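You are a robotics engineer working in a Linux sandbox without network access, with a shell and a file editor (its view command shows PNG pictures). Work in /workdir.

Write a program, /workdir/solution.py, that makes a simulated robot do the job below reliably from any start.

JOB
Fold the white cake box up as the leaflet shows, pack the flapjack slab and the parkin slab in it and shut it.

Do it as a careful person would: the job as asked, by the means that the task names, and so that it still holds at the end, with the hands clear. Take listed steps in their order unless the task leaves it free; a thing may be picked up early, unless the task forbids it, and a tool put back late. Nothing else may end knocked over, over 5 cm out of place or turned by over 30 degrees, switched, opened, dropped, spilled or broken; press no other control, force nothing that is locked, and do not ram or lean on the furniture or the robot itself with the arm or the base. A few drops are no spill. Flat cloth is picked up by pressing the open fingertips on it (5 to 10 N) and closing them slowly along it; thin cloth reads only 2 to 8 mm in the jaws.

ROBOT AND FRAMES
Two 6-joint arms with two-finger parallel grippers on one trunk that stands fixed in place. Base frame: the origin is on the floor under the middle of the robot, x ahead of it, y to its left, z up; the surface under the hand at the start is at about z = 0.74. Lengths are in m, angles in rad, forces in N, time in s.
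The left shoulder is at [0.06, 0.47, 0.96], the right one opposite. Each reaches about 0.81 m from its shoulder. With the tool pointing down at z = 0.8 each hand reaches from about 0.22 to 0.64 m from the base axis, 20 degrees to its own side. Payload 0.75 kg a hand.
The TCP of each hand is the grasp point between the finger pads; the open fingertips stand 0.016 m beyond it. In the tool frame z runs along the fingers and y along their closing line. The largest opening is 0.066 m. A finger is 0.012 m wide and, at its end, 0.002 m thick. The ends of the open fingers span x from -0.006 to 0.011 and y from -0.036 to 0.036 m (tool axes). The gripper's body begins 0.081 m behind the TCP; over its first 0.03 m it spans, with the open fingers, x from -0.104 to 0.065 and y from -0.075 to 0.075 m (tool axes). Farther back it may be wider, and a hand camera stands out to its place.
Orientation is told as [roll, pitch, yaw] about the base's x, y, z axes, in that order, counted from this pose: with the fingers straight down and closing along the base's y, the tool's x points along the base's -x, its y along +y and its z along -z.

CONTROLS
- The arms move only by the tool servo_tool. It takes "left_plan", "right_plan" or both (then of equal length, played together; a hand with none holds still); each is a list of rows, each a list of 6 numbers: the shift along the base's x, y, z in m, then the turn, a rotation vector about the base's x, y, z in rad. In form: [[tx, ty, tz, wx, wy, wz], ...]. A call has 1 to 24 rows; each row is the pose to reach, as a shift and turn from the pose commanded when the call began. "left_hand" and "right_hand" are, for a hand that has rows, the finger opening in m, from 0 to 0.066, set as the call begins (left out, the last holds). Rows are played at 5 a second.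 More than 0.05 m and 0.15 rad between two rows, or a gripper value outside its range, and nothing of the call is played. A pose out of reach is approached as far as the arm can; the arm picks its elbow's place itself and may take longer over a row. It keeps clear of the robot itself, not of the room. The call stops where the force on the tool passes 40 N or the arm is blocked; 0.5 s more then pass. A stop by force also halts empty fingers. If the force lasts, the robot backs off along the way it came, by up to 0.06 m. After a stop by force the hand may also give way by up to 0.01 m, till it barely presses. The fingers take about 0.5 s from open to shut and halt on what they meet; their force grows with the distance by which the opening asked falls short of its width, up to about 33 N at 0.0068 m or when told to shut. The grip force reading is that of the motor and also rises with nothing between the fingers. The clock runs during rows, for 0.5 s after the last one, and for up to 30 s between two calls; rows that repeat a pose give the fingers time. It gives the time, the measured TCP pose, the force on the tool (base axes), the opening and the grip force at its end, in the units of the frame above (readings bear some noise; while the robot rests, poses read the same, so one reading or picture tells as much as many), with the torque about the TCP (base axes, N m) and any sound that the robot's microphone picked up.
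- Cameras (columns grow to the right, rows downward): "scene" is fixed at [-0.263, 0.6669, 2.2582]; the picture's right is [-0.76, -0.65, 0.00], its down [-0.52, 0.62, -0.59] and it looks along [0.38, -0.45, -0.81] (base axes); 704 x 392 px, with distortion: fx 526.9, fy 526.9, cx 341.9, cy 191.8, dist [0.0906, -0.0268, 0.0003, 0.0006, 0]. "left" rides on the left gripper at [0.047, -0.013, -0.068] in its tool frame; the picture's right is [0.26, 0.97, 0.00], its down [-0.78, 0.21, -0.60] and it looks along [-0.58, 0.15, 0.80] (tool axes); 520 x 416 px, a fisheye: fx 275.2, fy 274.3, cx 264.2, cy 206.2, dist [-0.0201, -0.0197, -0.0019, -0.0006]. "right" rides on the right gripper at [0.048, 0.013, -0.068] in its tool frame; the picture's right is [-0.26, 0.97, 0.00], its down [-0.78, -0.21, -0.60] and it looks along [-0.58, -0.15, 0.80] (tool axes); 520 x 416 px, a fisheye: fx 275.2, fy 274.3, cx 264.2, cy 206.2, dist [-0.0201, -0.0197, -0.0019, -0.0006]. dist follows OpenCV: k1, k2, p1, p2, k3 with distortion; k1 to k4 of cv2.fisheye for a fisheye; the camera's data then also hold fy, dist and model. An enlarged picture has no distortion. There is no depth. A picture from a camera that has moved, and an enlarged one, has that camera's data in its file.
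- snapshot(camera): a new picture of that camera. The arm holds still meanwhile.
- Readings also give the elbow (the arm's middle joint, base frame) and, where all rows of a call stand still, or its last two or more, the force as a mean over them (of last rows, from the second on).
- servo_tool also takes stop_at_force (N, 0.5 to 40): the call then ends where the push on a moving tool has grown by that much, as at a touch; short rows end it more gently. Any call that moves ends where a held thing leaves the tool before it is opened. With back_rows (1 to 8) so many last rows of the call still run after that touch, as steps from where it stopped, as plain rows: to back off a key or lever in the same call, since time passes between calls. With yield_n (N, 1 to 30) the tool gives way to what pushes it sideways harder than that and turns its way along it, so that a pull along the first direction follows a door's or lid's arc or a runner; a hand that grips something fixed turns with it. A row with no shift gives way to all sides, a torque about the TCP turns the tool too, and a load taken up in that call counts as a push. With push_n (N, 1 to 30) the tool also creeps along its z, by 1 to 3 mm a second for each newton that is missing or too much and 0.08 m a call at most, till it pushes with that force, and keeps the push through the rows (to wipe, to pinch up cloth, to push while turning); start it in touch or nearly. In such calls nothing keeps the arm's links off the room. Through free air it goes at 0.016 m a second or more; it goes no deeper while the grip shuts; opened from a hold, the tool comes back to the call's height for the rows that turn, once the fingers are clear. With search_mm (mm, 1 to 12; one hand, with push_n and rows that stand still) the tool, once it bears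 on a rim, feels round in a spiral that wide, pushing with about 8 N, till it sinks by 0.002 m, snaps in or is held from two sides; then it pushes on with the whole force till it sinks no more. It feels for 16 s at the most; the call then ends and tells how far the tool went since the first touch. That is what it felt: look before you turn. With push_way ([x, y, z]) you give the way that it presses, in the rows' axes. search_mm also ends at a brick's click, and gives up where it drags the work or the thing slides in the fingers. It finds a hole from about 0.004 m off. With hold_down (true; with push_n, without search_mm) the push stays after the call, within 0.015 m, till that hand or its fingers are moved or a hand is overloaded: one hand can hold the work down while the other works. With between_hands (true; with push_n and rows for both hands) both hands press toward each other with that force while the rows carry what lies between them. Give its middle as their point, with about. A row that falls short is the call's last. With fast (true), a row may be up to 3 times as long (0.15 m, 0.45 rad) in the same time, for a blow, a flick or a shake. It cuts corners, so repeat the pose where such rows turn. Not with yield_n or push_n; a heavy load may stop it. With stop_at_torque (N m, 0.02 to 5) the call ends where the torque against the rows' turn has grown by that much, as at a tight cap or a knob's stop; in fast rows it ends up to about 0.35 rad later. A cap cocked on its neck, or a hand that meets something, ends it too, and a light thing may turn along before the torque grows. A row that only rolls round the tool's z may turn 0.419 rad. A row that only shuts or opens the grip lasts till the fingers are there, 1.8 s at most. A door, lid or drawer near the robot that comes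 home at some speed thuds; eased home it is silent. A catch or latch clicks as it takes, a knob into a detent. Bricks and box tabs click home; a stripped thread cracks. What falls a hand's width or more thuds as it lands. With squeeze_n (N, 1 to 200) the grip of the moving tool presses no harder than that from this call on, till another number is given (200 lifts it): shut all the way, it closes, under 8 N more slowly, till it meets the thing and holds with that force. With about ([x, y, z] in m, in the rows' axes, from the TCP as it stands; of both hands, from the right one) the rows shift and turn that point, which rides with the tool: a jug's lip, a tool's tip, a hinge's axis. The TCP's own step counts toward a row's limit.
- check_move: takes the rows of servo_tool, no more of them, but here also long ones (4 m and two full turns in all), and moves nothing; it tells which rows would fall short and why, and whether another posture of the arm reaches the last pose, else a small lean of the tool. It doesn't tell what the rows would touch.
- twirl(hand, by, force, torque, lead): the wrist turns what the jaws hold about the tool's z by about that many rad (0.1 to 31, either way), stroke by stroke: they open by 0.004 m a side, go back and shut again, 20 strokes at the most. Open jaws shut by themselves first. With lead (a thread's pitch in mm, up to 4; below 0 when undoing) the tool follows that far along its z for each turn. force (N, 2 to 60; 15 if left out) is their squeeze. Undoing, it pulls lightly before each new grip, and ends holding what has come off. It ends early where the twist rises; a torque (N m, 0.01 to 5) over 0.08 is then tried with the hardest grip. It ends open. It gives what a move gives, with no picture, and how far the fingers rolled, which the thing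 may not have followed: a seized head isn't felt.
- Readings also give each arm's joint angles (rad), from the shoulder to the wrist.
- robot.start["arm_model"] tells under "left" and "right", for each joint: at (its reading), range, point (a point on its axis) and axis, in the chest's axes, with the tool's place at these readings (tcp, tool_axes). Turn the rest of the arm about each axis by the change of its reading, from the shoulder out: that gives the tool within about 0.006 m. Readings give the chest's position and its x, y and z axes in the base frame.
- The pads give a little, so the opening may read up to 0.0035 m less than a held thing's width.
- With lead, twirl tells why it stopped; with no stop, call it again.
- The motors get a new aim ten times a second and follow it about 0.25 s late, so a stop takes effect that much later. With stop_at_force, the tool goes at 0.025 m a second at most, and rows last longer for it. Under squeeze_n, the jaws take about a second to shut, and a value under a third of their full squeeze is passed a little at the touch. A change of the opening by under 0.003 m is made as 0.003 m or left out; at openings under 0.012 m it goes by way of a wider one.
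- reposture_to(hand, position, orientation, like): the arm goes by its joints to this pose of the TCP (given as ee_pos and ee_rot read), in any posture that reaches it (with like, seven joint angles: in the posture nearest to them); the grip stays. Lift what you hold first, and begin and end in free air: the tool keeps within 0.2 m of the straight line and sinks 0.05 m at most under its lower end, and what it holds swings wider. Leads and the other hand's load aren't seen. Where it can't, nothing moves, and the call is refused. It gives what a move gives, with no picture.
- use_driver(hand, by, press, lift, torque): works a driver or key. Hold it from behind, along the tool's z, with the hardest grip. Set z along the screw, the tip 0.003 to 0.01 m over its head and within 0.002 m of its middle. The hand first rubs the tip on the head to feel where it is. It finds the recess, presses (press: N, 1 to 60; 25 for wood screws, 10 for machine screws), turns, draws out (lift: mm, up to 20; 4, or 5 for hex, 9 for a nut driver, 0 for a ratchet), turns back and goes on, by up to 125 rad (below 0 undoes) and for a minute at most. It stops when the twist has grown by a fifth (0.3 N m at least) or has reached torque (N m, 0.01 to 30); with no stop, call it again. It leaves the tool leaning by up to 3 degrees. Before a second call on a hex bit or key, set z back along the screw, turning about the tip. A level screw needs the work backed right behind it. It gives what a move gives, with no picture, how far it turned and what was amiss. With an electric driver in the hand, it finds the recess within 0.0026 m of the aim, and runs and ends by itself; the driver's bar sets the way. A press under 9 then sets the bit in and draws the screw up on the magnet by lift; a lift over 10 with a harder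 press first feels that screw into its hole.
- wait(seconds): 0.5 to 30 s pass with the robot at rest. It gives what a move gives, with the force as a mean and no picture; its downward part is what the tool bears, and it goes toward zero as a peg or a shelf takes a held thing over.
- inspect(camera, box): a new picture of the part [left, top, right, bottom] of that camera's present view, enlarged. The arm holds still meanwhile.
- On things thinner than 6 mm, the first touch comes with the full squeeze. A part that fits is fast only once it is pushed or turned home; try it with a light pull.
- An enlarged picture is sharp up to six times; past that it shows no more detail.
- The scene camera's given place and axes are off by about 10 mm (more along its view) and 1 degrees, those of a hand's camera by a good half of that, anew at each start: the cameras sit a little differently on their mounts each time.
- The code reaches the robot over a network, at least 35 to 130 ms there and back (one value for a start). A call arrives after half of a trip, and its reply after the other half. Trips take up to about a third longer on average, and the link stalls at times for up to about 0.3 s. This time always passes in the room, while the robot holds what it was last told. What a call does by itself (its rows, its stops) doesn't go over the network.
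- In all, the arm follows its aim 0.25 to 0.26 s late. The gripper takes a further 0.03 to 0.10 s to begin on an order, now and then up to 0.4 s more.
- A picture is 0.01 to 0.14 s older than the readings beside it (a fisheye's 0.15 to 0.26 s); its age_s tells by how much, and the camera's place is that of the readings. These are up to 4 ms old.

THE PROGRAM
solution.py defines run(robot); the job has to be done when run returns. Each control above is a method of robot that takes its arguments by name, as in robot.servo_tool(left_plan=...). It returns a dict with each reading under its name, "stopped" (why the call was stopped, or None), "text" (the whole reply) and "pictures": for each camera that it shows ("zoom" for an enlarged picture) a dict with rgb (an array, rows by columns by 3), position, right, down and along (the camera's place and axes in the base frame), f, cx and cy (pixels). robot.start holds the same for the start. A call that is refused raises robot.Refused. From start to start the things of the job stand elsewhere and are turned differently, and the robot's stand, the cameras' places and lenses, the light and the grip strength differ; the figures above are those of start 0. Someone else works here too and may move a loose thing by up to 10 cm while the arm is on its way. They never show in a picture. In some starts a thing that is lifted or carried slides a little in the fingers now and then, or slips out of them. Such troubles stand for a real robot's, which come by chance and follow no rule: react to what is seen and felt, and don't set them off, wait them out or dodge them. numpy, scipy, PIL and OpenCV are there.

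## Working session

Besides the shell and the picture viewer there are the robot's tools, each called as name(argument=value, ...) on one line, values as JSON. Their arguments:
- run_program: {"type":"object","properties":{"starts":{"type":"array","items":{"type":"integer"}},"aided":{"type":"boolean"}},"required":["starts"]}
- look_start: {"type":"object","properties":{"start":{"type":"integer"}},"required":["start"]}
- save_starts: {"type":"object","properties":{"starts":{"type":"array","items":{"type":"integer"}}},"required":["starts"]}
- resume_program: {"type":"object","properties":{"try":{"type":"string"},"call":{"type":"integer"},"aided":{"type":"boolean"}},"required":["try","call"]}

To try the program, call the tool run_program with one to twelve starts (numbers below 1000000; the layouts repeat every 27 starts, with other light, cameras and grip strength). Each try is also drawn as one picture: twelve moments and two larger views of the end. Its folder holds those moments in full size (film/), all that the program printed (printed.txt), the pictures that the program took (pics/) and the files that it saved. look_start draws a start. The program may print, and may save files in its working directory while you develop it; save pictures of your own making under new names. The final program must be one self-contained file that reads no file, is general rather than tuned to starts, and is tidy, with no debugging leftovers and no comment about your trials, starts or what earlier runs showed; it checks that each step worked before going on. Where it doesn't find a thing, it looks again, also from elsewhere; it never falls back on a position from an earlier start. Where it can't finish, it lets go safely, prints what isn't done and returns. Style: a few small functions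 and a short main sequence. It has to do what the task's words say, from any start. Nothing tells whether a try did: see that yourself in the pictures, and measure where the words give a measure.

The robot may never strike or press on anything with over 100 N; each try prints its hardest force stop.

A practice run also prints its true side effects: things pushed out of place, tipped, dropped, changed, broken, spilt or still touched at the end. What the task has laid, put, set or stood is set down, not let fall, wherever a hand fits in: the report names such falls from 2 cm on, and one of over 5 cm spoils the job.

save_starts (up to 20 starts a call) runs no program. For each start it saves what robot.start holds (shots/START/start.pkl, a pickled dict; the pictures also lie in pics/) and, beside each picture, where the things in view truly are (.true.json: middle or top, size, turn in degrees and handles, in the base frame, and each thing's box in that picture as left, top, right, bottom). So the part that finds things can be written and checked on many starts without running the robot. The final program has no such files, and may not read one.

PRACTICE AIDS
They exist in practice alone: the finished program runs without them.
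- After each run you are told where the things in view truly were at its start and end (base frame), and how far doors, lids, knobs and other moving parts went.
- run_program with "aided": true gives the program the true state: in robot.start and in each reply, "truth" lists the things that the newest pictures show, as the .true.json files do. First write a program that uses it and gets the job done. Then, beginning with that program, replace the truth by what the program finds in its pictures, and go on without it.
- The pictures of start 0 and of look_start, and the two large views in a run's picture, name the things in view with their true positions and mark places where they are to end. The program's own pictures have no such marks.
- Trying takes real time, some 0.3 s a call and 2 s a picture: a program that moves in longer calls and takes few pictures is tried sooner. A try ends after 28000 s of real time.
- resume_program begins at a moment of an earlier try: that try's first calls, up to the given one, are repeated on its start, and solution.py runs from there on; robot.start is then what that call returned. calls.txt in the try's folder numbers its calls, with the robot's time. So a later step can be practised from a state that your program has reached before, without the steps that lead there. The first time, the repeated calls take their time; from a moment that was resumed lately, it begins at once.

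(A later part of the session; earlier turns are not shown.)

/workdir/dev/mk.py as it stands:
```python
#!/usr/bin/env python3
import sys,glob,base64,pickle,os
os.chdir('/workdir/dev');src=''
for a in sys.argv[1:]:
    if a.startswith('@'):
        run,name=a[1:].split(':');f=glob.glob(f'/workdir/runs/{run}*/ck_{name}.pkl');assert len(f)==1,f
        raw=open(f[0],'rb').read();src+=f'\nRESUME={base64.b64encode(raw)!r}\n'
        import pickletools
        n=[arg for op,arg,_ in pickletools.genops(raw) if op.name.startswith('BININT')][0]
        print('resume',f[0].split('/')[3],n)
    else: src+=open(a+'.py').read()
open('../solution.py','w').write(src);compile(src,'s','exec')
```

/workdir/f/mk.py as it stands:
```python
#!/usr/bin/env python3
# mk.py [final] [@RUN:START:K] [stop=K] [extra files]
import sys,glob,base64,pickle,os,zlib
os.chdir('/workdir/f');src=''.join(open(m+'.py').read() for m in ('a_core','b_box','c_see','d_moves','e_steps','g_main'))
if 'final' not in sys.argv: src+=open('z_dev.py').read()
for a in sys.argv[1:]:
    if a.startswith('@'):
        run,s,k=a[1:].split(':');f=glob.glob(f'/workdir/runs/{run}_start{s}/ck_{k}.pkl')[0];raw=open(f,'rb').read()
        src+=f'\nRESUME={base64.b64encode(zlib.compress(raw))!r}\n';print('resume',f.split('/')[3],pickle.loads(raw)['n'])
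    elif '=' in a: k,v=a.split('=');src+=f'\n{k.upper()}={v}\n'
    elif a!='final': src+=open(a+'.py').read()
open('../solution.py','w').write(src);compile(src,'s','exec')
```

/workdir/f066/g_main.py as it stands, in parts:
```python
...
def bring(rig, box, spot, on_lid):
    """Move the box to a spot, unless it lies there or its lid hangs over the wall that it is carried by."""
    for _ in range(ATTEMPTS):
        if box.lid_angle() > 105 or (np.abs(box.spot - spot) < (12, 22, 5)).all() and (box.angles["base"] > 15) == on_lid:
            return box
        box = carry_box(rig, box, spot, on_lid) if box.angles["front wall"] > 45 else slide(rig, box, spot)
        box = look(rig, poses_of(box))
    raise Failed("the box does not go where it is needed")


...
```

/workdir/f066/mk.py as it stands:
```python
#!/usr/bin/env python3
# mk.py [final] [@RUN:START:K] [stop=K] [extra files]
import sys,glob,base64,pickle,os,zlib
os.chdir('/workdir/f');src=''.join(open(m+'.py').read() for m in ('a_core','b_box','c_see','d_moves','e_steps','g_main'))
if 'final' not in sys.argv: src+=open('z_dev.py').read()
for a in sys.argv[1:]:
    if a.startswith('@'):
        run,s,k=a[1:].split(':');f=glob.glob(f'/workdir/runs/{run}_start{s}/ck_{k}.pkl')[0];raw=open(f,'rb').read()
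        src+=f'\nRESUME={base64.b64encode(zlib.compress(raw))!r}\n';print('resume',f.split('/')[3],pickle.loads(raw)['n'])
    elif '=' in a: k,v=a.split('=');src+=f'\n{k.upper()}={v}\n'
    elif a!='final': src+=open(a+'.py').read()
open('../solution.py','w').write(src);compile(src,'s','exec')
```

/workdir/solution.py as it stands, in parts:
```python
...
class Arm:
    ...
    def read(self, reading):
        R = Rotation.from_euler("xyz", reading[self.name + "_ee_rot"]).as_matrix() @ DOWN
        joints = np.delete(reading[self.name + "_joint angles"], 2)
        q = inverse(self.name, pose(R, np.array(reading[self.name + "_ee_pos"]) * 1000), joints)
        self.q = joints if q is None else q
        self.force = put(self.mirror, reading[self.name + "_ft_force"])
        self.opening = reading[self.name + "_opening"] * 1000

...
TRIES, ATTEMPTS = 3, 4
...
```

View /tmp/seq.png

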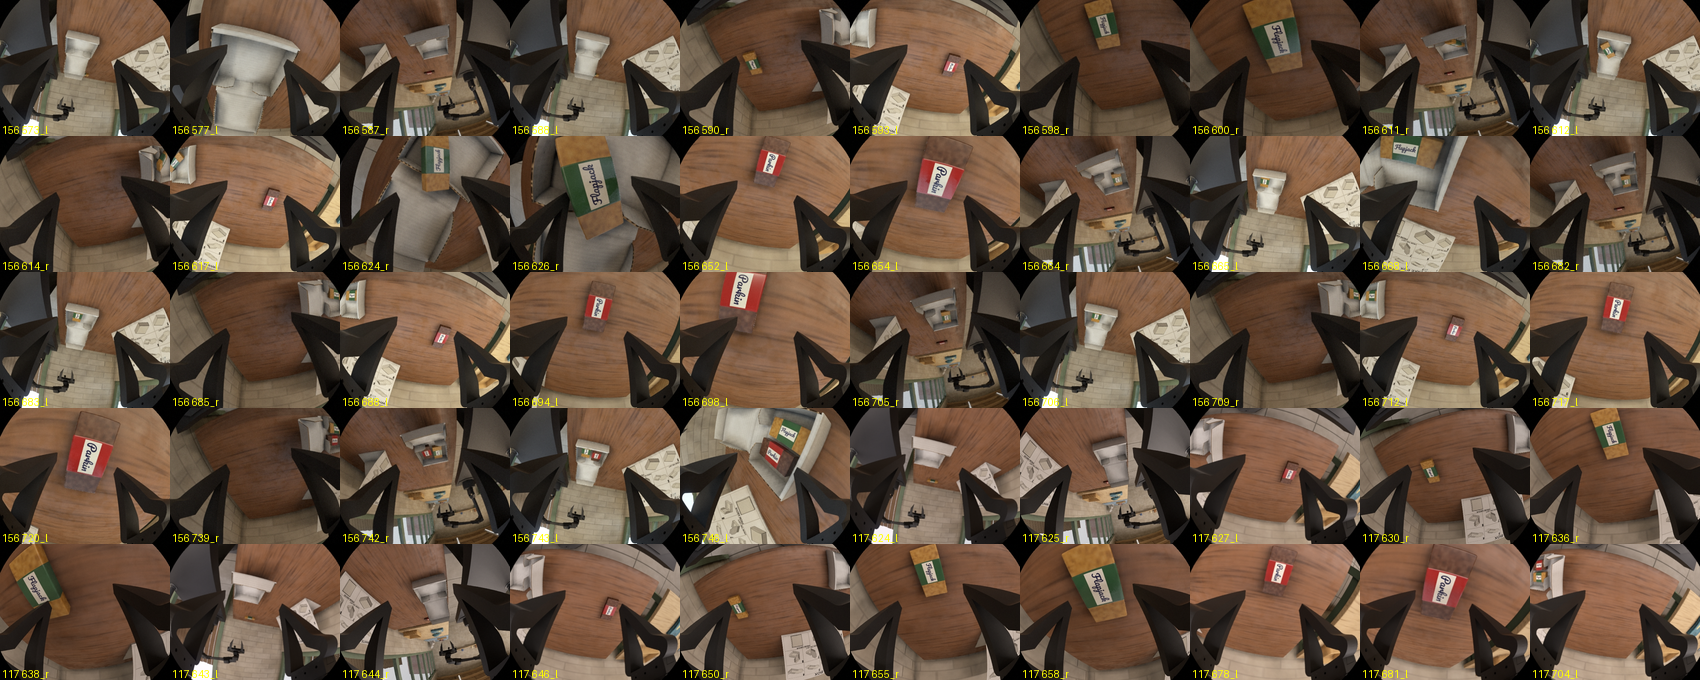

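```bash
cd /workdir/f; python3 - <<'E'
s=open('g_main.py').read()
old='''    for _ in range(ATTEMPTS):
        trouble = None'''
assert s.count(old)==1;open('g_main.py','w').write(s.replace(old,old.replace('range(ATTEMPTS)','range(2 * ATTEMPTS)')))
E
./mk.py final; cp ../solution.py ../final_069.py; diff ../final_067.py ../final_069.py
```

```text
1467c1467
<     for _ in range(ATTEMPTS):
---
>     for _ in range(2 * ATTEMPTS):
```

run_program(starts=[1001,2345,3690,4812,5277,6034,7458,8163,9529,10786,21403,35917], aided=false)

```text
start 1001: the program ran to its end; ended at 1243 s after 622 calls; force stops 0; side effects: none; picture: runs/069_start1001/film.png
truly, at the start (base frame, m): white cake box middle [0.392, 0.07, 0.741], turned -165.0 degrees; flapjack slab middle [0.275, -0.322, 0.75], turned -161.0 degrees; white cake box inside top [0.393, 0.068, 0.743], turned -165.0 degrees; parkin slab middle [0.467, 0.364, 0.75], turned -141.0 degrees; white cake box left front ear middle [0.468, 0.196, 0.741], turned to -0.0 degrees (shut 90.0, open 0.0); white cake box right lid wing middle [0.352, -0.147, 0.741], turned to 0.0 degrees (shut 90.0, open 0.0); white cake box right back ear middle [0.317, -0.054, 0.741], turned to 0.0 degrees (shut 90.0, open 0.0); white cake box inner wall middle [0.352, 0.22, 0.741], turned to 0.0 degrees (shut 90.0, open 0.0); white cake box wall top middle [0.359, 0.194, 0.741], turned to -0.0 degrees (shut 90.0, open 0.0); white cake box lid middle [0.444, -0.12, 0.741], turned to 0.0 degrees (shut 90.0, open 0.0); white cake box back wall middle [0.419, -0.027, 0.741], turned to -0.0 degrees (shut 90.0, open 0.0); white cake box front wall middle [0.366, 0.167, 0.741], turned to -0.0 degrees (shut 90.0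, open 0.0); white cake box lid flap middle [0.467, -0.207, 0.741], turned to 0.0 degrees (shut 90.0, open 0.0); white cake box right side middle [0.29, 0.042, 0.741], turned to -0.0 degrees (shut 90.0, open 0.0); white cake box left side middle [0.494, 0.097, 0.741], turned to -0.0 degrees (shut 90.0, open 0.0); white cake box left lid wing middle [0.536, -0.098, 0.741], turned to 0.0 degrees (shut 90.0, open 0.0)
truly, at the end (base frame, m): white cake box inside top [0.338, 0.009, 0.743], turned 179.0 degrees; white cake box wall top middle [0.34, 0.085, 0.79], turned to 90.2 degrees (shut 90.0, open 0.0); white cake box front wall middle [0.34, 0.088, 0.766], turned to 89.4 degrees (shut 90.0, open 0.0); white cake box inner wall middle [0.34, 0.081, 0.766], turned to 89.0 degrees (shut 90.0, open 0.0); white cake box lid flap middle [0.34, 0.076, 0.766], turned to 85.7 degrees (shut 90.0, open 0.0); white cake box back wall middle [0.337, -0.067, 0.766], turned to 87.6 degrees (shut 90.0, open 0.0); white cake box lid middle [0.338, 0.004, 0.787], turned to 94.0 degrees (shut 90.0, open 0.0); white cake box right lid wing middle [0.265, 0.008, 0.769], turned to 100.3 degrees (shut 90.0, open 0.0); white cake box right side middle [0.257, 0.013, 0.766], turned to 89.7 degrees (shut 90.0, open 0.0); white cake box left side middle [0.42, 0.009, 0.766], turned to 89.7 degrees (shut 90.0, open 0.0)
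truly, parts that move: white cake box left front ear turns from 90 (shut) to 0 (open) degrees: -0 at the start, -16.3 to 142.9 on the way, 89.6 at the end; white cake box right lid wing turns from 90 (shut) to 0 (open) degrees: 0 at the start, 0 to 170.6 on the way, 100.3 at the end; white cake box right back ear turns from 90 (shut) to 0 (open) degrees: 0 at the start, -20.8 to 155.2 on the way, 90.4 at the end; white cake box inner wall turns from 90 (shut) to 0 (open) degrees: 0 at the start, 0 to 109.2 on the way, 89 at the end; white cake box wall top turns from 90 (shut) to 0 (open) degrees: -0 at the start, -0 to 98.6 on the way, 90.2 at the end; white cake box lid turns from 90 (shut) to 0 (open) degrees: 0 at the start, -0.3 to 94 on the way, 94 at the end; white cake box back wall turns from 90 (shut) to 0 (open) degrees: -0 at the start, -0.6 to 90.6 on the way, 87.6 at the end; white cake box front wall turns from 90 (shut) to 0 (open) degrees: -0 at the start, -0 to 90.6 on the way, 89.4 at the end
The box is folded, packed and shut.

start 2345: the program ran to its end; ended at 1386 s after 679 calls; force stops 0; side effects: none; picture: runs/069_start2345/film.png
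truly, at the start (base frame, m): white cake box middle [0.316, -0.016, 0.741], turned -27.0 degrees; flapjack slab middle [0.494, -0.253, 0.75], turned 76.0 degrees; white cake box inside top [0.317, -0.015, 0.743], turned -27.0 degrees; parkin slab middle [0.251, 0.413, 0.75], turned -105.0 degrees; white cake box right side middle [0.411, -0.063, 0.741], turned to -0.0 degrees (shut 90.0, open 0.0); white cake box front wall middle [0.271, -0.106, 0.741], turned to -0.0 degrees (shut 90.0, open 0.0); white cake box right front ear middle [0.365, -0.155, 0.741], turned to -0.0 degrees (shut 90.0, open 0.0); white cake box wall top middle [0.259, -0.131, 0.741], turned to -0.0 degrees (shut 90.0, open 0.0); white cake box inner wall middle [0.247, -0.155, 0.741], turned to 0.0 degrees (shut 90.0, open 0.0); white cake box left lid wing middle [0.321, 0.205, 0.741], turned to 0.0 degrees (shut 90.0, open 0.0); white cake box back wall middle [0.362, 0.074, 0.741], turned to -0.0 degrees (shut 90.0, open 0.0); white cake box right back ear middle [0.456, 0.026, 0.741], turned to 0.0 degrees (shut 90.0, open 0.0); white cake box left side middle [0.222, 0.031, 0.741], turned to -0.0 degrees (shut 90.0, open 0.0); white cake box lid middle [0.404, 0.159, 0.741], turned to 0.0 degrees (shut 90.0, open 0.0); white cake box left front ear middle [0.176, -0.06, 0.741], turned to -0.0 degrees (shut 90.0, open 0.0); white cake box lid flap middle [0.445, 0.241, 0.741], turned to 0.0 degrees (shut 90.0, open 0.0)
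truly, at the end (base frame, m): white cake box wall top middle [0.336, -0.087, 0.79], turned to 89.1 degrees (shut 90.0, open 0.0); white cake box front wall middle [0.336, -0.091, 0.766], turned to 89.4 degrees (shut 90.0, open 0.0); white cake box inner wall middle [0.336, -0.084, 0.766], turned to 90.0 degrees (shut 90.0, open 0.0); white cake box lid flap middle [0.336, -0.079, 0.768], turned to 86.5 degrees (shut 90.0, open 0.0); white cake box back wall middle [0.337, 0.064, 0.766], turned to 87.5 degrees (shut 90.0, open 0.0); white cake box lid middle [0.337, -0.007, 0.789], turned to 93.2 degrees (shut 90.0, open 0.0); white cake box left side middle [0.255, -0.013, 0.766], turned to 90.2 degrees (shut 90.0, open 0.0); white cake box right side middle [0.418, -0.014, 0.766], turned to 89.7 degrees (shut 90.0, open 0.0)
truly, parts that move: white cake box right side turns from 90 (shut) to 0 (open) degrees: -0 at the start, -0 to 142.6 on the way, 89.7 at the end; white cake box front wall turns from 90 (shut) to 0 (open) degrees: -0 at the start, -0 to 90.5 on the way, 89.4 at the end; white cake box right front ear turns from 90 (shut) to 0 (open) degrees: -0 at the start, -17.9 to 138.9 on the way, 89.6 at the end; white cake box wall top turns from 90 (shut) to 0 (open) degrees: -0 at the start, -0 to 97.6 on the way, 89.1 at the end; white cake box inner wall turns from 90 (shut) to 0 (open) degrees: 0 at the start, 0 to 113.3 on the way, 90 at the end; white cake box left lid wing turns from 90 (shut) to 0 (open) degrees: 0 at the start, 0 to 167.8 on the way, 98.9 at the end; white cake box back wall turns from 90 (shut) to 0 (open) degrees: -0 at the start, -0.1 to 90.6 on the way, 87.5 at the end; white cake box right back ear turns from 90 (shut)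 to 0 (open) degrees: 0 at the start, -17.9 to 157.9 on the way, 90 at the end
The box is folded, packed and shut.

start 3690: the program ran to its end; ended at 1227 s after 639 calls; force stops 0; side effects: none; picture: runs/069_start3690/film.png
truly, at the start (base frame, m): white cake box middle [0.441, -0.113, 0.741], turned 65.0 degrees; flapjack slab middle [0.501, -0.369, 0.75], turned -59.0 degrees; white cake box inside top [0.439, -0.112, 0.743], turned 65.0 degrees; parkin slab middle [0.355, 0.343, 0.75], turned -2.0 degrees; white cake box right lid wing middle [0.3, 0.058, 0.741], turned to 0.0 degrees (shut 90.0, open 0.0); white cake box right back ear middle [0.395, 0.025, 0.741], turned to 0.0 degrees (shut 90.0, open 0.0); white cake box lid middle [0.263, -0.03, 0.741], turned to -0.0 degrees (shut 90.0, open 0.0); white cake box back wall middle [0.349, -0.07, 0.741], turned to -0.0 degrees (shut 90.0, open 0.0); white cake box right side middle [0.485, -0.017, 0.741], turned to -0.0 degrees (shut 90.0, open 0.0); white cake box lid flap middle [0.18, 0.009, 0.741], turned to -0.0 degrees (shut 90.0, open 0.0); white cake box left side middle [0.396, -0.209, 0.741], turned to 0.0 degrees (shut 90.0, open 0.0); white cake box left back ear middle [0.305, -0.166, 0.741], turned to 0.0 degrees (shut 90.0, open 0.0); white cake box left lid wing middle [0.22, -0.115, 0.741], turned to 0.0 degrees (shut 90.0, open 0.0); white cake box left front ear middle [0.489, -0.252, 0.741], turned to -0.0 degrees (shut 90.0, open 0.0); white cake box front wall middle [0.532, -0.156, 0.741], turned to -0.0 degrees (shut 90.0, open 0.0); white cake box right front ear middle [0.578, -0.061, 0.741], turned to -0.0 degrees (shut 90.0, open 0.0)
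truly, at the end (base frame, m): white cake box wall top middle [0.346, -0.092, 0.79], turned to 90.3 degrees (shut 90.0, open 0.0); white cake box front wall middle [0.346, -0.095, 0.766], turned to 89.4 degrees (shut 90.0, open 0.0); white cake box lid flap middle [0.346, -0.083, 0.773], turned to 88.0 degrees (shut 90.0, open 0.0); white cake box back wall middle [0.347, 0.06, 0.766], turned to 87.3 degrees (shut 90.0, open 0.0); white cake box lid middle [0.347, -0.011, 0.791], turned to 91.4 degrees (shut 90.0, open 0.0); white cake box left lid wing middle [0.272, -0.014, 0.773], turned to 97.7 degrees (shut 90.0, open 0.0); white cake box left side middle [0.265, -0.018, 0.766], turned to 89.7 degrees (shut 90.0, open 0.0); white cake box right side middle [0.428, -0.019, 0.766], turned to 89.7 degrees (shut 90.0, open 0.0)
truly, parts that move: white cake box right lid wing turns from 90 (shut) to 0 (open) degrees: 0 at the start, 0 to 171.9 on the way, 100.9 at the end; white cake box right back ear turns from 90 (shut) to 0 (open) degrees: 0 at the start, -25.1 to 158.4 on the way, 89.4 at the end; white cake box lid turns from 90 (shut) to 0 (open) degrees: -0 at the start, -0.5 to 92.1 on the way, 91.4 at the end; white cake box back wall turns from 90 (shut) to 0 (open) degrees: -0 at the start, -0.2 to 91.4 on the way, 87.3 at the end; white cake box right side turns from 90 (shut) to 0 (open) degrees: -0 at the start, -0 to 145.3 on the way, 89.7 at the end; white cake box lid flap turns from 90 (shut) to 0 (open) degrees: -0 at the start, -0 to 132.4 on the way, 88 at the end; white cake box left side turns from 90 (shut) to 0 (open) degrees: 0 at the start, 0 to 142.3 on the way, 89.7 at the end; white cake box left back ear turns from 90 (shut) to 0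 (open) degrees: 0 at the start, -16.9 to 151.3 on the way, 89.4 at the end
The box is folded, packed and shut.

start 4812: the program ran to its end; ended at 1331 s after 670 calls; force stops 0; side effects: none; picture: runs/069_start4812/film.png
truly, at the start (base frame, m): white cake box middle [0.384, -0.069, 0.741], turned 0.0 degrees; flapjack slab middle [0.555, -0.346, 0.75], turned 44.0 degrees; white cake box inside top [0.384, -0.067, 0.743], turned 0.0 degrees; parkin slab middle [0.569, 0.322, 0.75], turned 42.0 degrees; white cake box inner wall middle [0.383, -0.224, 0.741], turned to 0.0 degrees (shut 90.0, open 0.0); white cake box wall top middle [0.383, -0.197, 0.741], turned to -0.0 degrees (shut 90.0, open 0.0); white cake box lid middle [0.386, 0.127, 0.741], turned to 0.0 degrees (shut 90.0, open 0.0); white cake box front wall middle [0.384, -0.17, 0.741], turned to -0.0 degrees (shut 90.0, open 0.0); white cake box left lid wing middle [0.291, 0.131, 0.741], turned to 0.0 degrees (shut 90.0, open 0.0); white cake box back wall middle [0.385, 0.032, 0.741], turned to -0.0 degrees (shut 90.0, open 0.0); white cake box left front ear middle [0.278, -0.171, 0.741], turned to -0.0 degrees (shut 90.0, open 0.0); white cake box left back ear middle [0.28, 0.032, 0.741], turned to 0.0 degrees (shut 90.0, open 0.0); white cake box lid flap middle [0.387, 0.218, 0.741], turned to 0.0 degrees (shut 90.0, open 0.0); white cake box right front ear middle [0.489, -0.172, 0.741], turned to -0.0 degrees (shut 90.0, open 0.0); white cake box right lid wing middle [0.481, 0.129, 0.741], turned to 0.0 degrees (shut 90.0, open 0.0); white cake box left side middle [0.279, -0.068, 0.741], turned to -0.0 degrees (shut 90.0, open 0.0)
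truly, at the end (base frame, m): white cake box middle [0.339, -0.021, 0.741], turned -1.0 degrees; white cake box wall top middle [0.338, -0.094, 0.79], turned to 88.9 degrees (shut 90.0, open 0.0); white cake box front wall middle [0.338, -0.098, 0.766], turned to 89.4 degrees (shut 90.0, open 0.0); white cake box inner wall middle [0.338, -0.091, 0.766], turned to 90.2 degrees (shut 90.0, open 0.0); white cake box lid flap middle [0.338, -0.086, 0.769], turned to 86.9 degrees (shut 90.0, open 0.0); white cake box back wall middle [0.339, 0.057, 0.766], turned to 87.5 degrees (shut 90.0, open 0.0); white cake box lid middle [0.339, -0.014, 0.789], turned to 92.7 degrees (shut 90.0, open 0.0); white cake box left side middle [0.257, -0.02, 0.766], turned to 89.7 degrees (shut 90.0, open 0.0); white cake box right side middle [0.42, -0.022, 0.766], turned to 89.7 degrees (shut 90.0, open 0.0)
truly, parts that move: white cake box inner wall turns from 90 (shut) to 0 (open) degrees: 0 at the start, 0 to 107.9 on the way, 90.2 at the end; white cake box wall top turns from 90 (shut) to 0 (open) degrees: -0 at the start, -0 to 97.5 on the way, 88.9 at the end; white cake box lid turns from 90 (shut) to 0 (open) degrees: 0 at the start, -0.3 to 92.7 on the way, 92.7 at the end; white cake box front wall turns from 90 (shut) to 0 (open) degrees: -0 at the start, -0 to 90.5 on the way, 89.4 at the end; white cake box left lid wing turns from 90 (shut) to 0 (open) degrees: 0 at the start, 0 to 166.2 on the way, 97.9 at the end; white cake box back wall turns from 90 (shut) to 0 (open) degrees: -0 at the start, -0.2 to 90.6 on the way, 87.5 at the end; white cake box left front ear turns from 90 (shut) to 0 (open) degrees: -0 at the start, -27.3 to 135.9 on the way, 89.6 at the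 end; white cake box left back ear turns from 90 (shut) to 0 (open) degrees: 0 at the start, -27.3 to 157.3 on the way, 90.5 at the end
The box is folded, packed and shut.

start 5277: the program ran to its end; ended at 1277 s after 659 calls; force stops 0; side effects: none; picture: runs/069_start5277/film.png
truly, at the start (base frame, m): white cake box middle [0.405, -0.085, 0.741], turned 42.0 degrees; flapjack slab middle [0.329, -0.375, 0.75], turned -51.0 degrees; white cake box inside top [0.404, -0.084, 0.743], turned 42.0 degrees; parkin slab middle [0.498, 0.231, 0.75], turned -92.0 degrees; white cake box left front ear middle [0.395, -0.232, 0.741], turned to -0.0 degrees (shut 90.0, open 0.0); white cake box wall top middle [0.49, -0.181, 0.741], turned to -0.0 degrees (shut 90.0, open 0.0); white cake box inner wall middle [0.508, -0.201, 0.741], turned to 0.0 degrees (shut 90.0, open 0.0); white cake box front wall middle [0.472, -0.161, 0.741], turned to -0.0 degrees (shut 90.0, open 0.0); white cake box left side middle [0.326, -0.156, 0.741], turned to 0.0 degrees (shut 90.0, open 0.0); white cake box right front ear middle [0.552, -0.092, 0.741], turned to -0.0 degrees (shut 90.0, open 0.0); box leaflet middle [0.699, -0.125, 0.873], turned -94.0 degrees; white cake box lid middle [0.274, 0.061, 0.741], turned to -0.0 degrees (shut 90.0, open 0.0); white cake box right side middle [0.484, -0.015, 0.741], turned to -0.0 degrees (shut 90.0, open 0.0); white cake box lid flap middle [0.214, 0.129, 0.741], turned to 0.0 degrees (shut 90.0, open 0.0); white cake box right lid wing middle [0.344, 0.127, 0.741], turned to 0.0 degrees (shut 90.0, open 0.0); white cake box left back ear middle [0.26, -0.081, 0.741], turned to 0.0 degrees (shut 90.0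, open 0.0)
truly, at the end (base frame, m): white cake box wall top middle [0.346, -0.088, 0.789], turned to 90.6 degrees (shut 90.0, open 0.0); white cake box front wall middle [0.346, -0.092, 0.766], turned to 89.4 degrees (shut 90.0, open 0.0); white cake box lid flap middle [0.346, -0.08, 0.771], turned to 87.6 degrees (shut 90.0, open 0.0); white cake box back wall middle [0.347, 0.063, 0.766], turned to 87.5 degrees (shut 90.0, open 0.0); white cake box lid middle [0.347, -0.008, 0.79], turned to 91.9 degrees (shut 90.0, open 0.0); white cake box left side middle [0.265, -0.014, 0.766], turned to 89.7 degrees (shut 90.0, open 0.0); white cake box right side middle [0.428, -0.015, 0.766], turned to 89.7 degrees (shut 90.0, open 0.0)
truly, parts that move: white cake box left front ear turns from 90 (shut) to 0 (open) degrees: -0 at the start, -26.6 to 148 on the way, 89.6 at the end; white cake box wall top turns from 90 (shut) to 0 (open) degrees: -0 at the start, -0 to 97.6 on the way, 90.6 at the end; white cake box inner wall turns from 90 (shut) to 0 (open) degrees: 0 at the start, 0 to 108.4 on the way, 88.5 at the end; white cake box front wall turns from 90 (shut) to 0 (open) degrees: -0 at the start, -0 to 90.5 on the way, 89.4 at the end; white cake box left side turns from 90 (shut) to 0 (open) degrees: 0 at the start, 0 to 145.8 on the way, 89.7 at the end; white cake box right front ear turns from 90 (shut) to 0 (open) degrees: -0 at the start, -20.4 to 139.3 on the way, 89.6 at the end; white cake box lid turns from 90 (shut) to 0 (open) degrees: -0 at the start, -0.4 to 92.1 on the way, 91.9 at the end; white cake box right side turns from 90 (shut) to 0 (open) degrees: -0 at the start, -0 to 143.5 on the way, 89.7 at the end
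The box is folded, packed and shut.

start 6034: the program ran to its end; ended at 1230 s after 629 calls; force stops 0; side effects: none; picture: runs/069_start6034/film.png
truly, at the start (base frame, m): white cake box middle [0.496, -0.027, 0.741], turned 5.0 degrees; flapjack slab middle [0.422, -0.357, 0.75], turned -164.0 degrees; white cake box inside top [0.496, -0.025, 0.743], turned 5.0 degrees; parkin slab middle [0.362, 0.371, 0.75], turned 34.0 degrees; white cake box left lid wing middle [0.382, 0.163, 0.741], turned to 0.0 degrees (shut 90.0, open 0.0); white cake box lid middle [0.478, 0.169, 0.741], turned to 0.0 degrees (shut 90.0, open 0.0); white cake box lid flap middle [0.469, 0.259, 0.741], turned to 0.0 degrees (shut 90.0, open 0.0); white cake box left back ear middle [0.382, 0.063, 0.741], turned to 0.0 degrees (shut 90.0, open 0.0); white cake box back wall middle [0.487, 0.074, 0.741], turned to -0.0 degrees (shut 90.0, open 0.0); white cake box right lid wing middle [0.572, 0.181, 0.741], turned to 0.0 degrees (shut 90.0, open 0.0); white cake box left front ear middle [0.401, -0.139, 0.741], turned to -0.0 degrees (shut 90.0, open 0.0); white cake box left side middle [0.391, -0.037, 0.741], turned to -0.0 degrees (shut 90.0, open 0.0); white cake box right back ear middle [0.592, 0.083, 0.741], turned to 0.0 degrees (shut 90.0, open 0.0); white cake box wall top middle [0.508, -0.154, 0.741], turned to -0.0 degrees (shut 90.0, open 0.0); white cake box front wall middle [0.506, -0.127, 0.741], turned to -0.0 degrees (shut 90.0, open 0.0); white cake box inner wall middle [0.511, -0.181, 0.741], turned to 0.0 degrees (shut 90.0, open 0.0)
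truly, at the end (base frame, m): white cake box wall top middle [0.338, -0.092, 0.79], turned to 89.7 degrees (shut 90.0, open 0.0); white cake box front wall middle [0.338, -0.096, 0.766], turned to 89.4 degrees (shut 90.0, open 0.0); white cake box inner wall middle [0.338, -0.089, 0.766], turned to 89.4 degrees (shut 90.0, open 0.0); white cake box back wall middle [0.339, 0.059, 0.766], turned to 87.6 degrees (shut 90.0, open 0.0); white cake box left back ear middle [0.284, 0.054, 0.766], turned to 90.5 degrees (shut 90.0, open 0.0); white cake box lid middle [0.338, -0.012, 0.788], turned to 93.8 degrees (shut 90.0, open 0.0); white cake box left lid wing middle [0.264, -0.014, 0.77], turned to 96.9 degrees (shut 90.0, open 0.0); white cake box left side middle [0.257, -0.019, 0.766], turned to 89.7 degrees (shut 90.0, open 0.0); white cake box right side middle [0.42, -0.019, 0.766], turned to 89.7 degrees (shut 90.0, open 0.0)
truly, parts that move: white cake box left lid wing turns from 90 (shut) to 0 (open) degrees: 0 at the start, 0 to 165.2 on the way, 96.9 at the end; white cake box lid turns from 90 (shut) to 0 (open) degrees: 0 at the start, -0.3 to 93.8 on the way, 93.8 at the end; white cake box lid flap turns from 90 (shut) to 0 (open) degrees: 0 at the start, 0 to 118.9 on the way, 85.9 at the end; white cake box left back ear turns from 90 (shut) to 0 (open) degrees: 0 at the start, -22.9 to 160.4 on the way, 90.5 at the end; white cake box back wall turns from 90 (shut) to 0 (open) degrees: -0 at the start, -0.4 to 90.6 on the way, 87.6 at the end; white cake box right lid wing turns from 90 (shut) to 0 (open) degrees: 0 at the start, 0 to 168.6 on the way, 98.9 at the end; white cake box left front ear turns from 90 (shut) to 0 (open) degrees: -0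 at the start, -23 to 138.2 on the way, 89.6 at the end; white cake box left side turns from 90 (shut) to 0 (open) degrees: -0 at the start, -0 to 144.4 on the way, 89.7 at the end
The box is folded, packed and shut.

start 7458: the program ran to its end; ended at 1300 s after 662 calls; force stops 0; side effects: none; picture: runs/069_start7458/film.png
truly, at the start (base frame, m): white cake box middle [0.384, -0.069, 0.741], turned 0.0 degrees; flapjack slab middle [0.555, -0.346, 0.75], turned 44.0 degrees; white cake box inside top [0.384, -0.067, 0.743], turned 0.0 degrees; parkin slab middle [0.569, 0.322, 0.75], turned 42.0 degrees; white cake box inner wall middle [0.383, -0.224, 0.741], turned to 0.0 degrees (shut 90.0, open 0.0); white cake box wall top middle [0.383, -0.197, 0.741], turned to -0.0 degrees (shut 90.0, open 0.0); white cake box left lid wing middle [0.291, 0.131, 0.741], turned to 0.0 degrees (shut 90.0, open 0.0); white cake box lid middle [0.386, 0.127, 0.741], turned to 0.0 degrees (shut 90.0, open 0.0); white cake box right front ear middle [0.489, -0.172, 0.741], turned to -0.0 degrees (shut 90.0, open 0.0); white cake box front wall middle [0.384, -0.17, 0.741], turned to -0.0 degrees (shut 90.0, open 0.0); white cake box back wall middle [0.385, 0.032, 0.741], turned to -0.0 degrees (shut 90.0, open 0.0); white cake box left back ear middle [0.28, 0.032, 0.741], turned to 0.0 degrees (shut 90.0, open 0.0); white cake box lid flap middle [0.387, 0.218, 0.741], turned to 0.0 degrees (shut 90.0, open 0.0); white cake box right lid wing middle [0.481, 0.129, 0.741], turned to 0.0 degrees (shut 90.0, open 0.0); white cake box left front ear middle [0.278, -0.171, 0.741], turned to -0.0 degrees (shut 90.0, open 0.0); white cake box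 right back ear middle [0.491, 0.03, 0.741], turned to 0.0 degrees (shut 90.0, open 0.0)
truly, at the end (base frame, m): white cake box wall top middle [0.339, -0.095, 0.79], turned to 89.5 degrees (shut 90.0, open 0.0); white cake box front wall middle [0.339, -0.098, 0.766], turned to 89.4 degrees (shut 90.0, open 0.0); white cake box inner wall middle [0.339, -0.091, 0.766], turned to 89.6 degrees (shut 90.0, open 0.0); white cake box back wall middle [0.341, 0.057, 0.766], turned to 87.5 degrees (shut 90.0, open 0.0); white cake box lid middle [0.34, -0.014, 0.788], turned to 94.0 degrees (shut 90.0, open 0.0); white cake box left lid wing middle [0.265, -0.016, 0.769], turned to 95.8 degrees (shut 90.0, open 0.0); white cake box left side middle [0.258, -0.02, 0.766], turned to 89.7 degrees (shut 90.0, open 0.0); white cake box right side middle [0.421, -0.022, 0.766], turned to 89.7 degrees (shut 90.0, open 0.0)
truly, parts that move: white cake box inner wall turns from 90 (shut) to 0 (open) degrees: 0 at the start, 0 to 108.1 on the way, 89.6 at the end; white cake box wall top turns from 90 (shut) to 0 (open) degrees: -0 at the start, -0 to 97.5 on the way, 89.5 at the end; white cake box left lid wing turns from 90 (shut) to 0 (open) degrees: 0 at the start, 0 to 163.2 on the way, 95.8 at the end; white cake box lid turns from 90 (shut) to 0 (open) degrees: 0 at the start, -0.2 to 94 on the way, 94 at the end; white cake box right front ear turns from 90 (shut) to 0 (open) degrees: -0 at the start, -16.6 to 138.9 on the way, 89.6 at the end; white cake box front wall turns from 90 (shut) to 0 (open) degrees: -0 at the start, -0 to 90.5 on the way, 89.4 at the end; white cake box back wall turns from 90 (shut) to 0 (open) degrees: -0 at the start, -0.2 to 90.6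 on the way, 87.5 at the end; white cake box left back ear turns from 90 (shut) to 0 (open) degrees: 0 at the start, -24 to 159.5 on the way, 90 at the end
The box is folded, packed and shut.

start 8163: the program ran to its end; ended at 1245 s after 624 calls; force stops 0; side effects: none; picture: runs/069_start8163/film.png
truly, at the start (base frame, m): white cake box middle [0.45, -0.102, 0.741], turned 23.0 degrees; flapjack slab middle [0.342, -0.338, 0.75], turned 3.0 degrees; white cake box inside top [0.45, -0.1, 0.743], turned 23.0 degrees; parkin slab middle [0.54, 0.326, 0.75], turned -47.0 degrees; white cake box left front ear middle [0.392, -0.237, 0.741], turned to -0.0 degrees (shut 90.0, open 0.0); white cake box left side middle [0.353, -0.142, 0.741], turned to -0.0 degrees (shut 90.0, open 0.0); white cake box left lid wing middle [0.286, 0.046, 0.741], turned to 0.0 degrees (shut 90.0, open 0.0); white cake box front wall middle [0.489, -0.195, 0.741], turned to -0.0 degrees (shut 90.0, open 0.0); white cake box wall top middle [0.5, -0.22, 0.741], turned to -0.0 degrees (shut 90.0, open 0.0); white cake box inner wall middle [0.51, -0.245, 0.741], turned to 0.0 degrees (shut 90.0, open 0.0); white cake box lid flap middle [0.34, 0.163, 0.741], turned to 0.0 degrees (shut 90.0, open 0.0); white cake box lid middle [0.375, 0.079, 0.741], turned to 0.0 degrees (shut 90.0, open 0.0); white cake box left back ear middle [0.314, -0.05, 0.741], turned to 0.0 degrees (shut 90.0, open 0.0); white cake box back wall middle [0.411, -0.009, 0.741], turned to -0.0 degrees (shut 90.0, open 0.0); white cake box right lid wing middle [0.461, 0.119, 0.741], turned to 0.0 degrees (shut 90.0, open 0.0); white cake box right front ear middle [0.587, -0.156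, 0.741], turned to -0.0 degrees (shut 90.0, open 0.0)
truly, at the end (base frame, m): white cake box middle [0.342, -0.011, 0.741], turned 0.0 degrees; white cake box wall top middle [0.343, -0.085, 0.79], turned to 90.5 degrees (shut 90.0, open 0.0); white cake box front wall middle [0.343, -0.088, 0.766], turned to 89.4 degrees (shut 90.0, open 0.0); white cake box inner wall middle [0.343, -0.081, 0.766], turned to 88.7 degrees (shut 90.0, open 0.0); white cake box back wall middle [0.342, 0.066, 0.766], turned to 87.5 degrees (shut 90.0, open 0.0); white cake box lid middle [0.342, -0.004, 0.788], turned to 93.5 degrees (shut 90.0, open 0.0); white cake box right side middle [0.424, -0.011, 0.766], turned to 89.7 degrees (shut 90.0, open 0.0); white cake box left side middle [0.261, -0.012, 0.766], turned to 89.7 degrees (shut 90.0, open 0.0)
truly, parts that move: white cake box left front ear turns from 90 (shut) to 0 (open) degrees: -0 at the start, -21.1 to 138.1 on the way, 89.6 at the end; white cake box left side turns from 90 (shut) to 0 (open) degrees: -0 at the start, -0 to 143.8 on the way, 89.7 at the end; white cake box left lid wing turns from 90 (shut) to 0 (open) degrees: 0 at the start, 0 to 168.9 on the way, 99.4 at the end; white cake box front wall turns from 90 (shut) to 0 (open) degrees: -0 at the start, -0 to 90.5 on the way, 89.4 at the end; white cake box wall top turns from 90 (shut) to 0 (open) degrees: -0 at the start, -0 to 97.6 on the way, 90.5 at the end; white cake box inner wall turns from 90 (shut) to 0 (open) degrees: 0 at the start, 0 to 107.9 on the way, 88.7 at the end; white cake box lid flap turns from 90 (shut) to 0 (open) degrees: 0 at the start, 0 to 118.2 on the way, 86.2 at the end; white cake box lid turns from 90 (shut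) to 0 (open) degrees: 0 at the start, -0.3 to 93.5 on the way, 93.5 at the end
The box is folded, packed and shut.

start 9529: the program ran to its end; ended at 1261 s after 634 calls; force stops 0; side effects: none; picture: runs/069_start9529/film.png
truly, at the start (base frame, m): white cake box middle [0.317, 0.057, 0.741], turned -160.0 degrees; flapjack slab middle [0.496, -0.326, 0.75], turned 169.0 degrees; white cake box inside top [0.317, 0.055, 0.743], turned -160.0 degrees; parkin slab middle [0.431, 0.324, 0.75], turned 2.0 degrees; white cake box lid middle [0.385, -0.127, 0.741], turned to 0.0 degrees (shut 90.0, open 0.0); white cake box right lid wing middle [0.297, -0.163, 0.741], turned to 0.0 degrees (shut 90.0, open 0.0); white cake box back wall middle [0.352, -0.038, 0.741], turned to -0.0 degrees (shut 90.0, open 0.0); white cake box right back ear middle [0.253, -0.074, 0.741], turned to 0.0 degrees (shut 90.0, open 0.0); white cake box lid flap middle [0.416, -0.213, 0.741], turned to 0.0 degrees (shut 90.0, open 0.0); white cake box left lid wing middle [0.475, -0.097, 0.741], turned to 0.0 degrees (shut 90.0, open 0.0); white cake box front wall middle [0.281, 0.151, 0.741], turned to -0.0 degrees (shut 90.0, open 0.0); white cake box wall top middle [0.272, 0.177, 0.741], turned to -0.0 degrees (shut 90.0, open 0.0); white cake box left back ear middle [0.45, -0.001, 0.741], turned to 0.0 degrees (shut 90.0, open 0.0); white cake box left front ear middle [0.38, 0.189, 0.741], turned to -0.0 degrees (shut 90.0, open 0.0); white cake box inner wall middle [0.262, 0.202, 0.741], turned to 0.0 degrees (shut 90.0, open 0.0); white cake box right side middle [0.217, 0.02, 0.741], turned to -0.0 degrees (shut 90.0, open 0.0)
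truly, at the end (base frame, m): white cake box wall top middle [0.335, 0.098, 0.79], turned to 89.7 degrees (shut 90.0, open 0.0); white cake box front wall middle [0.335, 0.102, 0.766], turned to 89.4 degrees (shut 90.0, open 0.0); white cake box inner wall middle [0.335, 0.094, 0.766], turned to 89.4 degrees (shut 90.0, open 0.0); white cake box lid flap middle [0.335, 0.09, 0.765], turned to 85.4 degrees (shut 90.0, open 0.0); white cake box back wall middle [0.337, -0.053, 0.766], turned to 87.6 degrees (shut 90.0, open 0.0); white cake box lid middle [0.336, 0.018, 0.787], turned to 94.3 degrees (shut 90.0, open 0.0); white cake box right side middle [0.254, 0.024, 0.766], turned to 89.7 degrees (shut 90.0, open 0.0); white cake box right lid wing middle [0.262, 0.019, 0.769], turned to 99.3 degrees (shut 90.0, open 0.0); white cake box left side middle [0.417, 0.026, 0.766], turned to 89.7 degrees (shut 90.0, open 0.0)
truly, parts that move: white cake box lid turns from 90 (shut) to 0 (open) degrees: 0 at the start, -0.4 to 94.3 on the way, 94.3 at the end; white cake box right lid wing turns from 90 (shut) to 0 (open) degrees: 0 at the start, 0 to 168.8 on the way, 99.3 at the end; white cake box back wall turns from 90 (shut) to 0 (open) degrees: -0 at the start, -0.1 to 90.6 on the way, 87.6 at the end; white cake box right back ear turns from 90 (shut) to 0 (open) degrees: 0 at the start, -20.3 to 161.6 on the way, 90.6 at the end; white cake box lid flap turns from 90 (shut) to 0 (open) degrees: 0 at the start, 0 to 117.4 on the way, 85.4 at the end; white cake box left lid wing turns from 90 (shut) to 0 (open) degrees: 0 at the start, 0 to 166.4 on the way, 97.6 at the end; white cake box front wall turns from 90 (shut) to 0 (open) degrees: -0 at the start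, -0 to 90.5 on the way, 89.4 at the end; white cake box wall top turns from 90 (shut) to 0 (open) degrees: -0 at the start, -0 to 97.9 on the way, 89.7 at the end
The box is folded, packed and shut.

start 10786: the program ran to its end; ended at 1303 s after 668 calls; force stops 0; side effects: none; picture: runs/069_start10786/film.png
truly, at the start (base frame, m): white cake box middle [0.496, -0.027, 0.741], turned 5.0 degrees; flapjack slab middle [0.422, -0.357, 0.75], turned -164.0 degrees; white cake box inside top [0.496, -0.025, 0.743], turned 5.0 degrees; parkin slab middle [0.362, 0.371, 0.75], turned 34.0 degrees; white cake box left back ear middle [0.382, 0.063, 0.741], turned to 0.0 degrees (shut 90.0, open 0.0); white cake box left lid wing middle [0.382, 0.163, 0.741], turned to 0.0 degrees (shut 90.0, open 0.0); white cake box left front ear middle [0.401, -0.139, 0.741], turned to -0.0 degrees (shut 90.0, open 0.0); white cake box left side middle [0.391, -0.037, 0.741], turned to -0.0 degrees (shut 90.0, open 0.0); white cake box back wall middle [0.487, 0.074, 0.741], turned to -0.0 degrees (shut 90.0, open 0.0); white cake box lid middle [0.478, 0.169, 0.741], turned to 0.0 degrees (shut 90.0, open 0.0); white cake box front wall middle [0.506, -0.127, 0.741], turned to -0.0 degrees (shut 90.0, open 0.0); white cake box wall top middle [0.508, -0.154, 0.741], turned to -0.0 degrees (shut 90.0, open 0.0); white cake box inner wall middle [0.511, -0.181, 0.741], turned to 0.0 degrees (shut 90.0, open 0.0); white cake box lid flap middle [0.469, 0.259, 0.741], turned to 0.0 degrees (shut 90.0, open 0.0); white cake box right lid wing middle [0.572, 0.181, 0.741], turned to 0.0 degrees (shut 90.0, open 0.0); white cake box right back ear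 middle [0.592, 0.083, 0.741], turned to 0.0 degrees (shut 90.0, open 0.0)
truly, at the end (base frame, m): white cake box wall top middle [0.34, -0.096, 0.79], turned to 89.6 degrees (shut 90.0, open 0.0); white cake box front wall middle [0.34, -0.1, 0.766], turned to 89.4 degrees (shut 90.0, open 0.0); white cake box lid flap middle [0.34, -0.088, 0.77], turned to 87.1 degrees (shut 90.0, open 0.0); white cake box back wall middle [0.342, 0.055, 0.766], turned to 87.4 degrees (shut 90.0, open 0.0); white cake box lid middle [0.341, -0.016, 0.789], turned to 92.5 degrees (shut 90.0, open 0.0); white cake box left side middle [0.26, -0.022, 0.766], turned to 90.3 degrees (shut 90.0, open 0.0); white cake box right side middle [0.423, -0.024, 0.766], turned to 89.7 degrees (shut 90.0, open 0.0)
truly, parts that move: white cake box left back ear turns from 90 (shut) to 0 (open) degrees: 0 at the start, -27.3 to 153.9 on the way, 89.9 at the end; white cake box left lid wing turns from 90 (shut) to 0 (open) degrees: 0 at the start, 0 to 169.3 on the way, 99.5 at the end; white cake box left front ear turns from 90 (shut) to 0 (open) degrees: -0 at the start, -27.3 to 142.8 on the way, 89.6 at the end; white cake box left side turns from 90 (shut) to 0 (open) degrees: -0 at the start, -0 to 146 on the way, 90.3 at the end; white cake box back wall turns from 90 (shut) to 0 (open) degrees: -0 at the start, -0.9 to 90.6 on the way, 87.4 at the end; white cake box lid turns from 90 (shut) to 0 (open) degrees: 0 at the start, -0.2 to 92.6 on the way, 92.5 at the end; white cake box front wall turns from 90 (shut) to 0 (open) degrees: -0 at the start, -0 to 90.5 on the way, 89.4 at the end; white cake box wall top turns from 90 (shut) to 0 (open) degrees: -0 at the start, -0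 to 97.6 on the way, 89.6 at the end
The box is folded, packed and shut.

start 21403: the program ran to its end; ended at 1231 s after 628 calls; force stops 0; side effects: none; picture: runs/069_start21403/film.png
truly, at the start (base frame, m): white cake box middle [0.347, 0.102, 0.741], turned 23.0 degrees; flapjack slab middle [0.358, -0.249, 0.75], turned -88.0 degrees; white cake box inside top [0.347, 0.104, 0.743], turned 23.0 degrees; parkin slab middle [0.522, 0.364, 0.75], turned 152.0 degrees; white cake box right back ear middle [0.404, 0.236, 0.741], turned to 0.0 degrees (shut 90.0, open 0.0); white cake box right lid wing middle [0.355, 0.323, 0.741], turned to 0.0 degrees (shut 90.0, open 0.0); white cake box left front ear middle [0.291, -0.034, 0.741], turned to -0.0 degrees (shut 90.0, open 0.0); white cake box right side middle [0.444, 0.144, 0.741], turned to -0.0 degrees (shut 90.0, open 0.0); white cake box lid middle [0.269, 0.282, 0.741], turned to 0.0 degrees (shut 90.0, open 0.0); white cake box back wall middle [0.307, 0.195, 0.741], turned to -0.0 degrees (shut 90.0, open 0.0); white cake box wall top middle [0.398, -0.015, 0.741], turned to -0.0 degrees (shut 90.0, open 0.0); white cake box inner wall middle [0.409, -0.04, 0.741], turned to 0.0 degrees (shut 90.0, open 0.0); white cake box left side middle [0.25, 0.06, 0.741], turned to -0.0 degrees (shut 90.0, open 0.0); white cake box front wall middle [0.387, 0.01, 0.741], turned to -0.0 degrees (shut 90.0, open 0.0); white cake box lid flap middle [0.233, 0.366, 0.741], turned to 0.0 degrees (shut 90.0, open 0.0); white cake box right front ear middle [0.485, 0.05, 0.741], turned to -0.0 degrees (shut 90.0, open 0.0)
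truly, at the end (base frame, m): white cake box middle [0.341, -0.019, 0.741], turned -1.0 degrees; white cake box wall top middle [0.34, -0.093, 0.79], turned to 89.8 degrees (shut 90.0, open 0.0); white cake box front wall middle [0.34, -0.096, 0.766], turned to 89.4 degrees (shut 90.0, open 0.0); white cake box inner wall middle [0.34, -0.089, 0.766], turned to 89.3 degrees (shut 90.0, open 0.0); white cake box lid flap middle [0.34, -0.084, 0.769], turned to 87.0 degrees (shut 90.0, open 0.0); white cake box back wall middle [0.343, 0.058, 0.766], turned to 87.6 degrees (shut 90.0, open 0.0); white cake box lid middle [0.341, -0.012, 0.789], turned to 92.7 degrees (shut 90.0, open 0.0); white cake box left lid wing middle [0.267, -0.014, 0.771], turned to 97.6 degrees (shut 90.0, open 0.0); white cake box right side middle [0.423, -0.021, 0.766], turned to 89.7 degrees (shut 90.0, open 0.0); white cake box left side middle [0.26, -0.017, 0.766], turned to 89.7 degrees (shut 90.0, open 0.0)
truly, parts that move: white cake box right back ear turns from 90 (shut) to 0 (open) degrees: 0 at the start, -16.8 to 160.2 on the way, 91.4 at the end; white cake box right lid wing turns from 90 (shut) to 0 (open) degrees: 0 at the start, 0 to 167.7 on the way, 98.7 at the end; white cake box left front ear turns from 90 (shut) to 0 (open) degrees: -0 at the start, -21.1 to 141.9 on the way, 89.6 at the end; white cake box right side turns from 90 (shut) to 0 (open) degrees: -0 at the start, -0 to 142.2 on the way, 89.7 at the end; white cake box lid turns from 90 (shut) to 0 (open) degrees: 0 at the start, -0.3 to 92.7 on the way, 92.7 at the end; white cake box back wall turns from 90 (shut) to 0 (open) degrees: -0 at the start, -0.1 to 90.6 on the way, 87.6 at the end; white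 cake box wall top turns from 90 (shut) to 0 (open) degrees: -0 at the start, -0 to 98.4 on the way, 89.8 at the end; white cake box inner wall turns from 90 (shut) to 0 (open) degrees: 0 at the start, 0 to 107.6 on the way, 89.3 at the end
The box is folded, packed and shut.

start 35917: the program ran to its end; ended at 1324 s after 661 calls; force stops 0; side effects: none; picture: runs/069_start35917/film.png
truly, at the start (base frame, m): white cake box middle [0.326, 0.155, 0.741], turned -158.0 degrees; flapjack slab middle [0.391, -0.247, 0.75], turned -146.0 degrees; white cake box inside top [0.327, 0.153, 0.743], turned -158.0 degrees; parkin slab middle [0.587, 0.352, 0.75], turned -70.0 degrees; white cake box right lid wing middle [0.312, -0.066, 0.741], turned to 0.0 degrees (shut 90.0, open 0.0); white cake box lid middle [0.399, -0.027, 0.741], turned to 0.0 degrees (shut 90.0, open 0.0); white cake box lid flap middle [0.433, -0.112, 0.741], turned to 0.0 degrees (shut 90.0, open 0.0); white cake box right back ear middle [0.266, 0.022, 0.741], turned to 0.0 degrees (shut 90.0, open 0.0); white cake box back wall middle [0.364, 0.061, 0.741], turned to -0.0 degrees (shut 90.0, open 0.0); white cake box left lid wing middle [0.489, 0.005, 0.741], turned to 0.0 degrees (shut 90.0, open 0.0); white cake box left back ear middle [0.461, 0.101, 0.741], turned to 0.0 degrees (shut 90.0, open 0.0); white cake box right side middle [0.228, 0.115, 0.741], turned to 0.0 degrees (shut 90.0, open 0.0); box leaflet middle [0.674, 0.008, 0.873], turned -74.0 degrees; white cake box left side middle [0.424, 0.194, 0.741], turned to -0.0 degrees (shut 90.0, open 0.0); white cake box right front ear middle [0.19, 0.21, 0.741], turned to -0.0 degrees (shut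 90.0, open 0.0); white cake box front wall middle [0.288, 0.248, 0.741], turned to -0.0 degrees (shut 90.0, open 0.0)
truly, at the end (base frame, m): white cake box wall top middle [0.344, 0.088, 0.79], turned to 88.7 degrees (shut 90.0, open 0.0); white cake box front wall middle [0.344, 0.092, 0.766], turned to 89.4 degrees (shut 90.0, open 0.0); white cake box inner wall middle [0.344, 0.085, 0.766], turned to 90.5 degrees (shut 90.0, open 0.0); white cake box lid flap middle [0.344, 0.08, 0.768], turned to 86.4 degrees (shut 90.0, open 0.0); white cake box back wall middle [0.345, -0.063, 0.766], turned to 87.5 degrees (shut 90.0, open 0.0); white cake box lid middle [0.345, 0.008, 0.788], turned to 93.3 degrees (shut 90.0, open 0.0); white cake box right lid wing middle [0.271, 0.01, 0.77], turned to 99.4 degrees (shut 90.0, open 0.0); white cake box right side middle [0.263, 0.014, 0.766], turned to 90.0 degrees (shut 90.0, open 0.0); white cake box left side middle [0.426, 0.016, 0.766], turned to 89.7 degrees (shut 90.0, open 0.0)
truly, parts that move: white cake box right lid wing turns from 90 (shut) to 0 (open) degrees: 0 at the start, 0 to 168.4 on the way, 99.4 at the end; white cake box lid turns from 90 (shut) to 0 (open) degrees: 0 at the start, -0.2 to 93.3 on the way, 93.3 at the end; white cake box lid flap turns from 90 (shut) to 0 (open) degrees: 0 at the start, 0 to 123.9 on the way, 86.4 at the end; white cake box right back ear turns from 90 (shut) to 0 (open) degrees: 0 at the start, -10.8 to 158.3 on the way, 90.1 at the end; white cake box back wall turns from 90 (shut) to 0 (open) degrees: -0 at the start, -0.4 to 90.6 on the way, 87.5 at the end; white cake box left lid wing turns from 90 (shut) to 0 (open) degrees: 0 at the start, 0 to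 163.8 on the way, 96.4 at the end; white cake box left back ear turns from 90 (shut) to 0 (open) degrees: 0 at the start, -12.9 to 157.4 on the way, 90.2 at the end; white cake box right side turns from 90 (shut) to 0 (open) degrees: 0 at the start, 0 to 139.7 on the way, 90 at the end
The box is folded, packed and shut.
```

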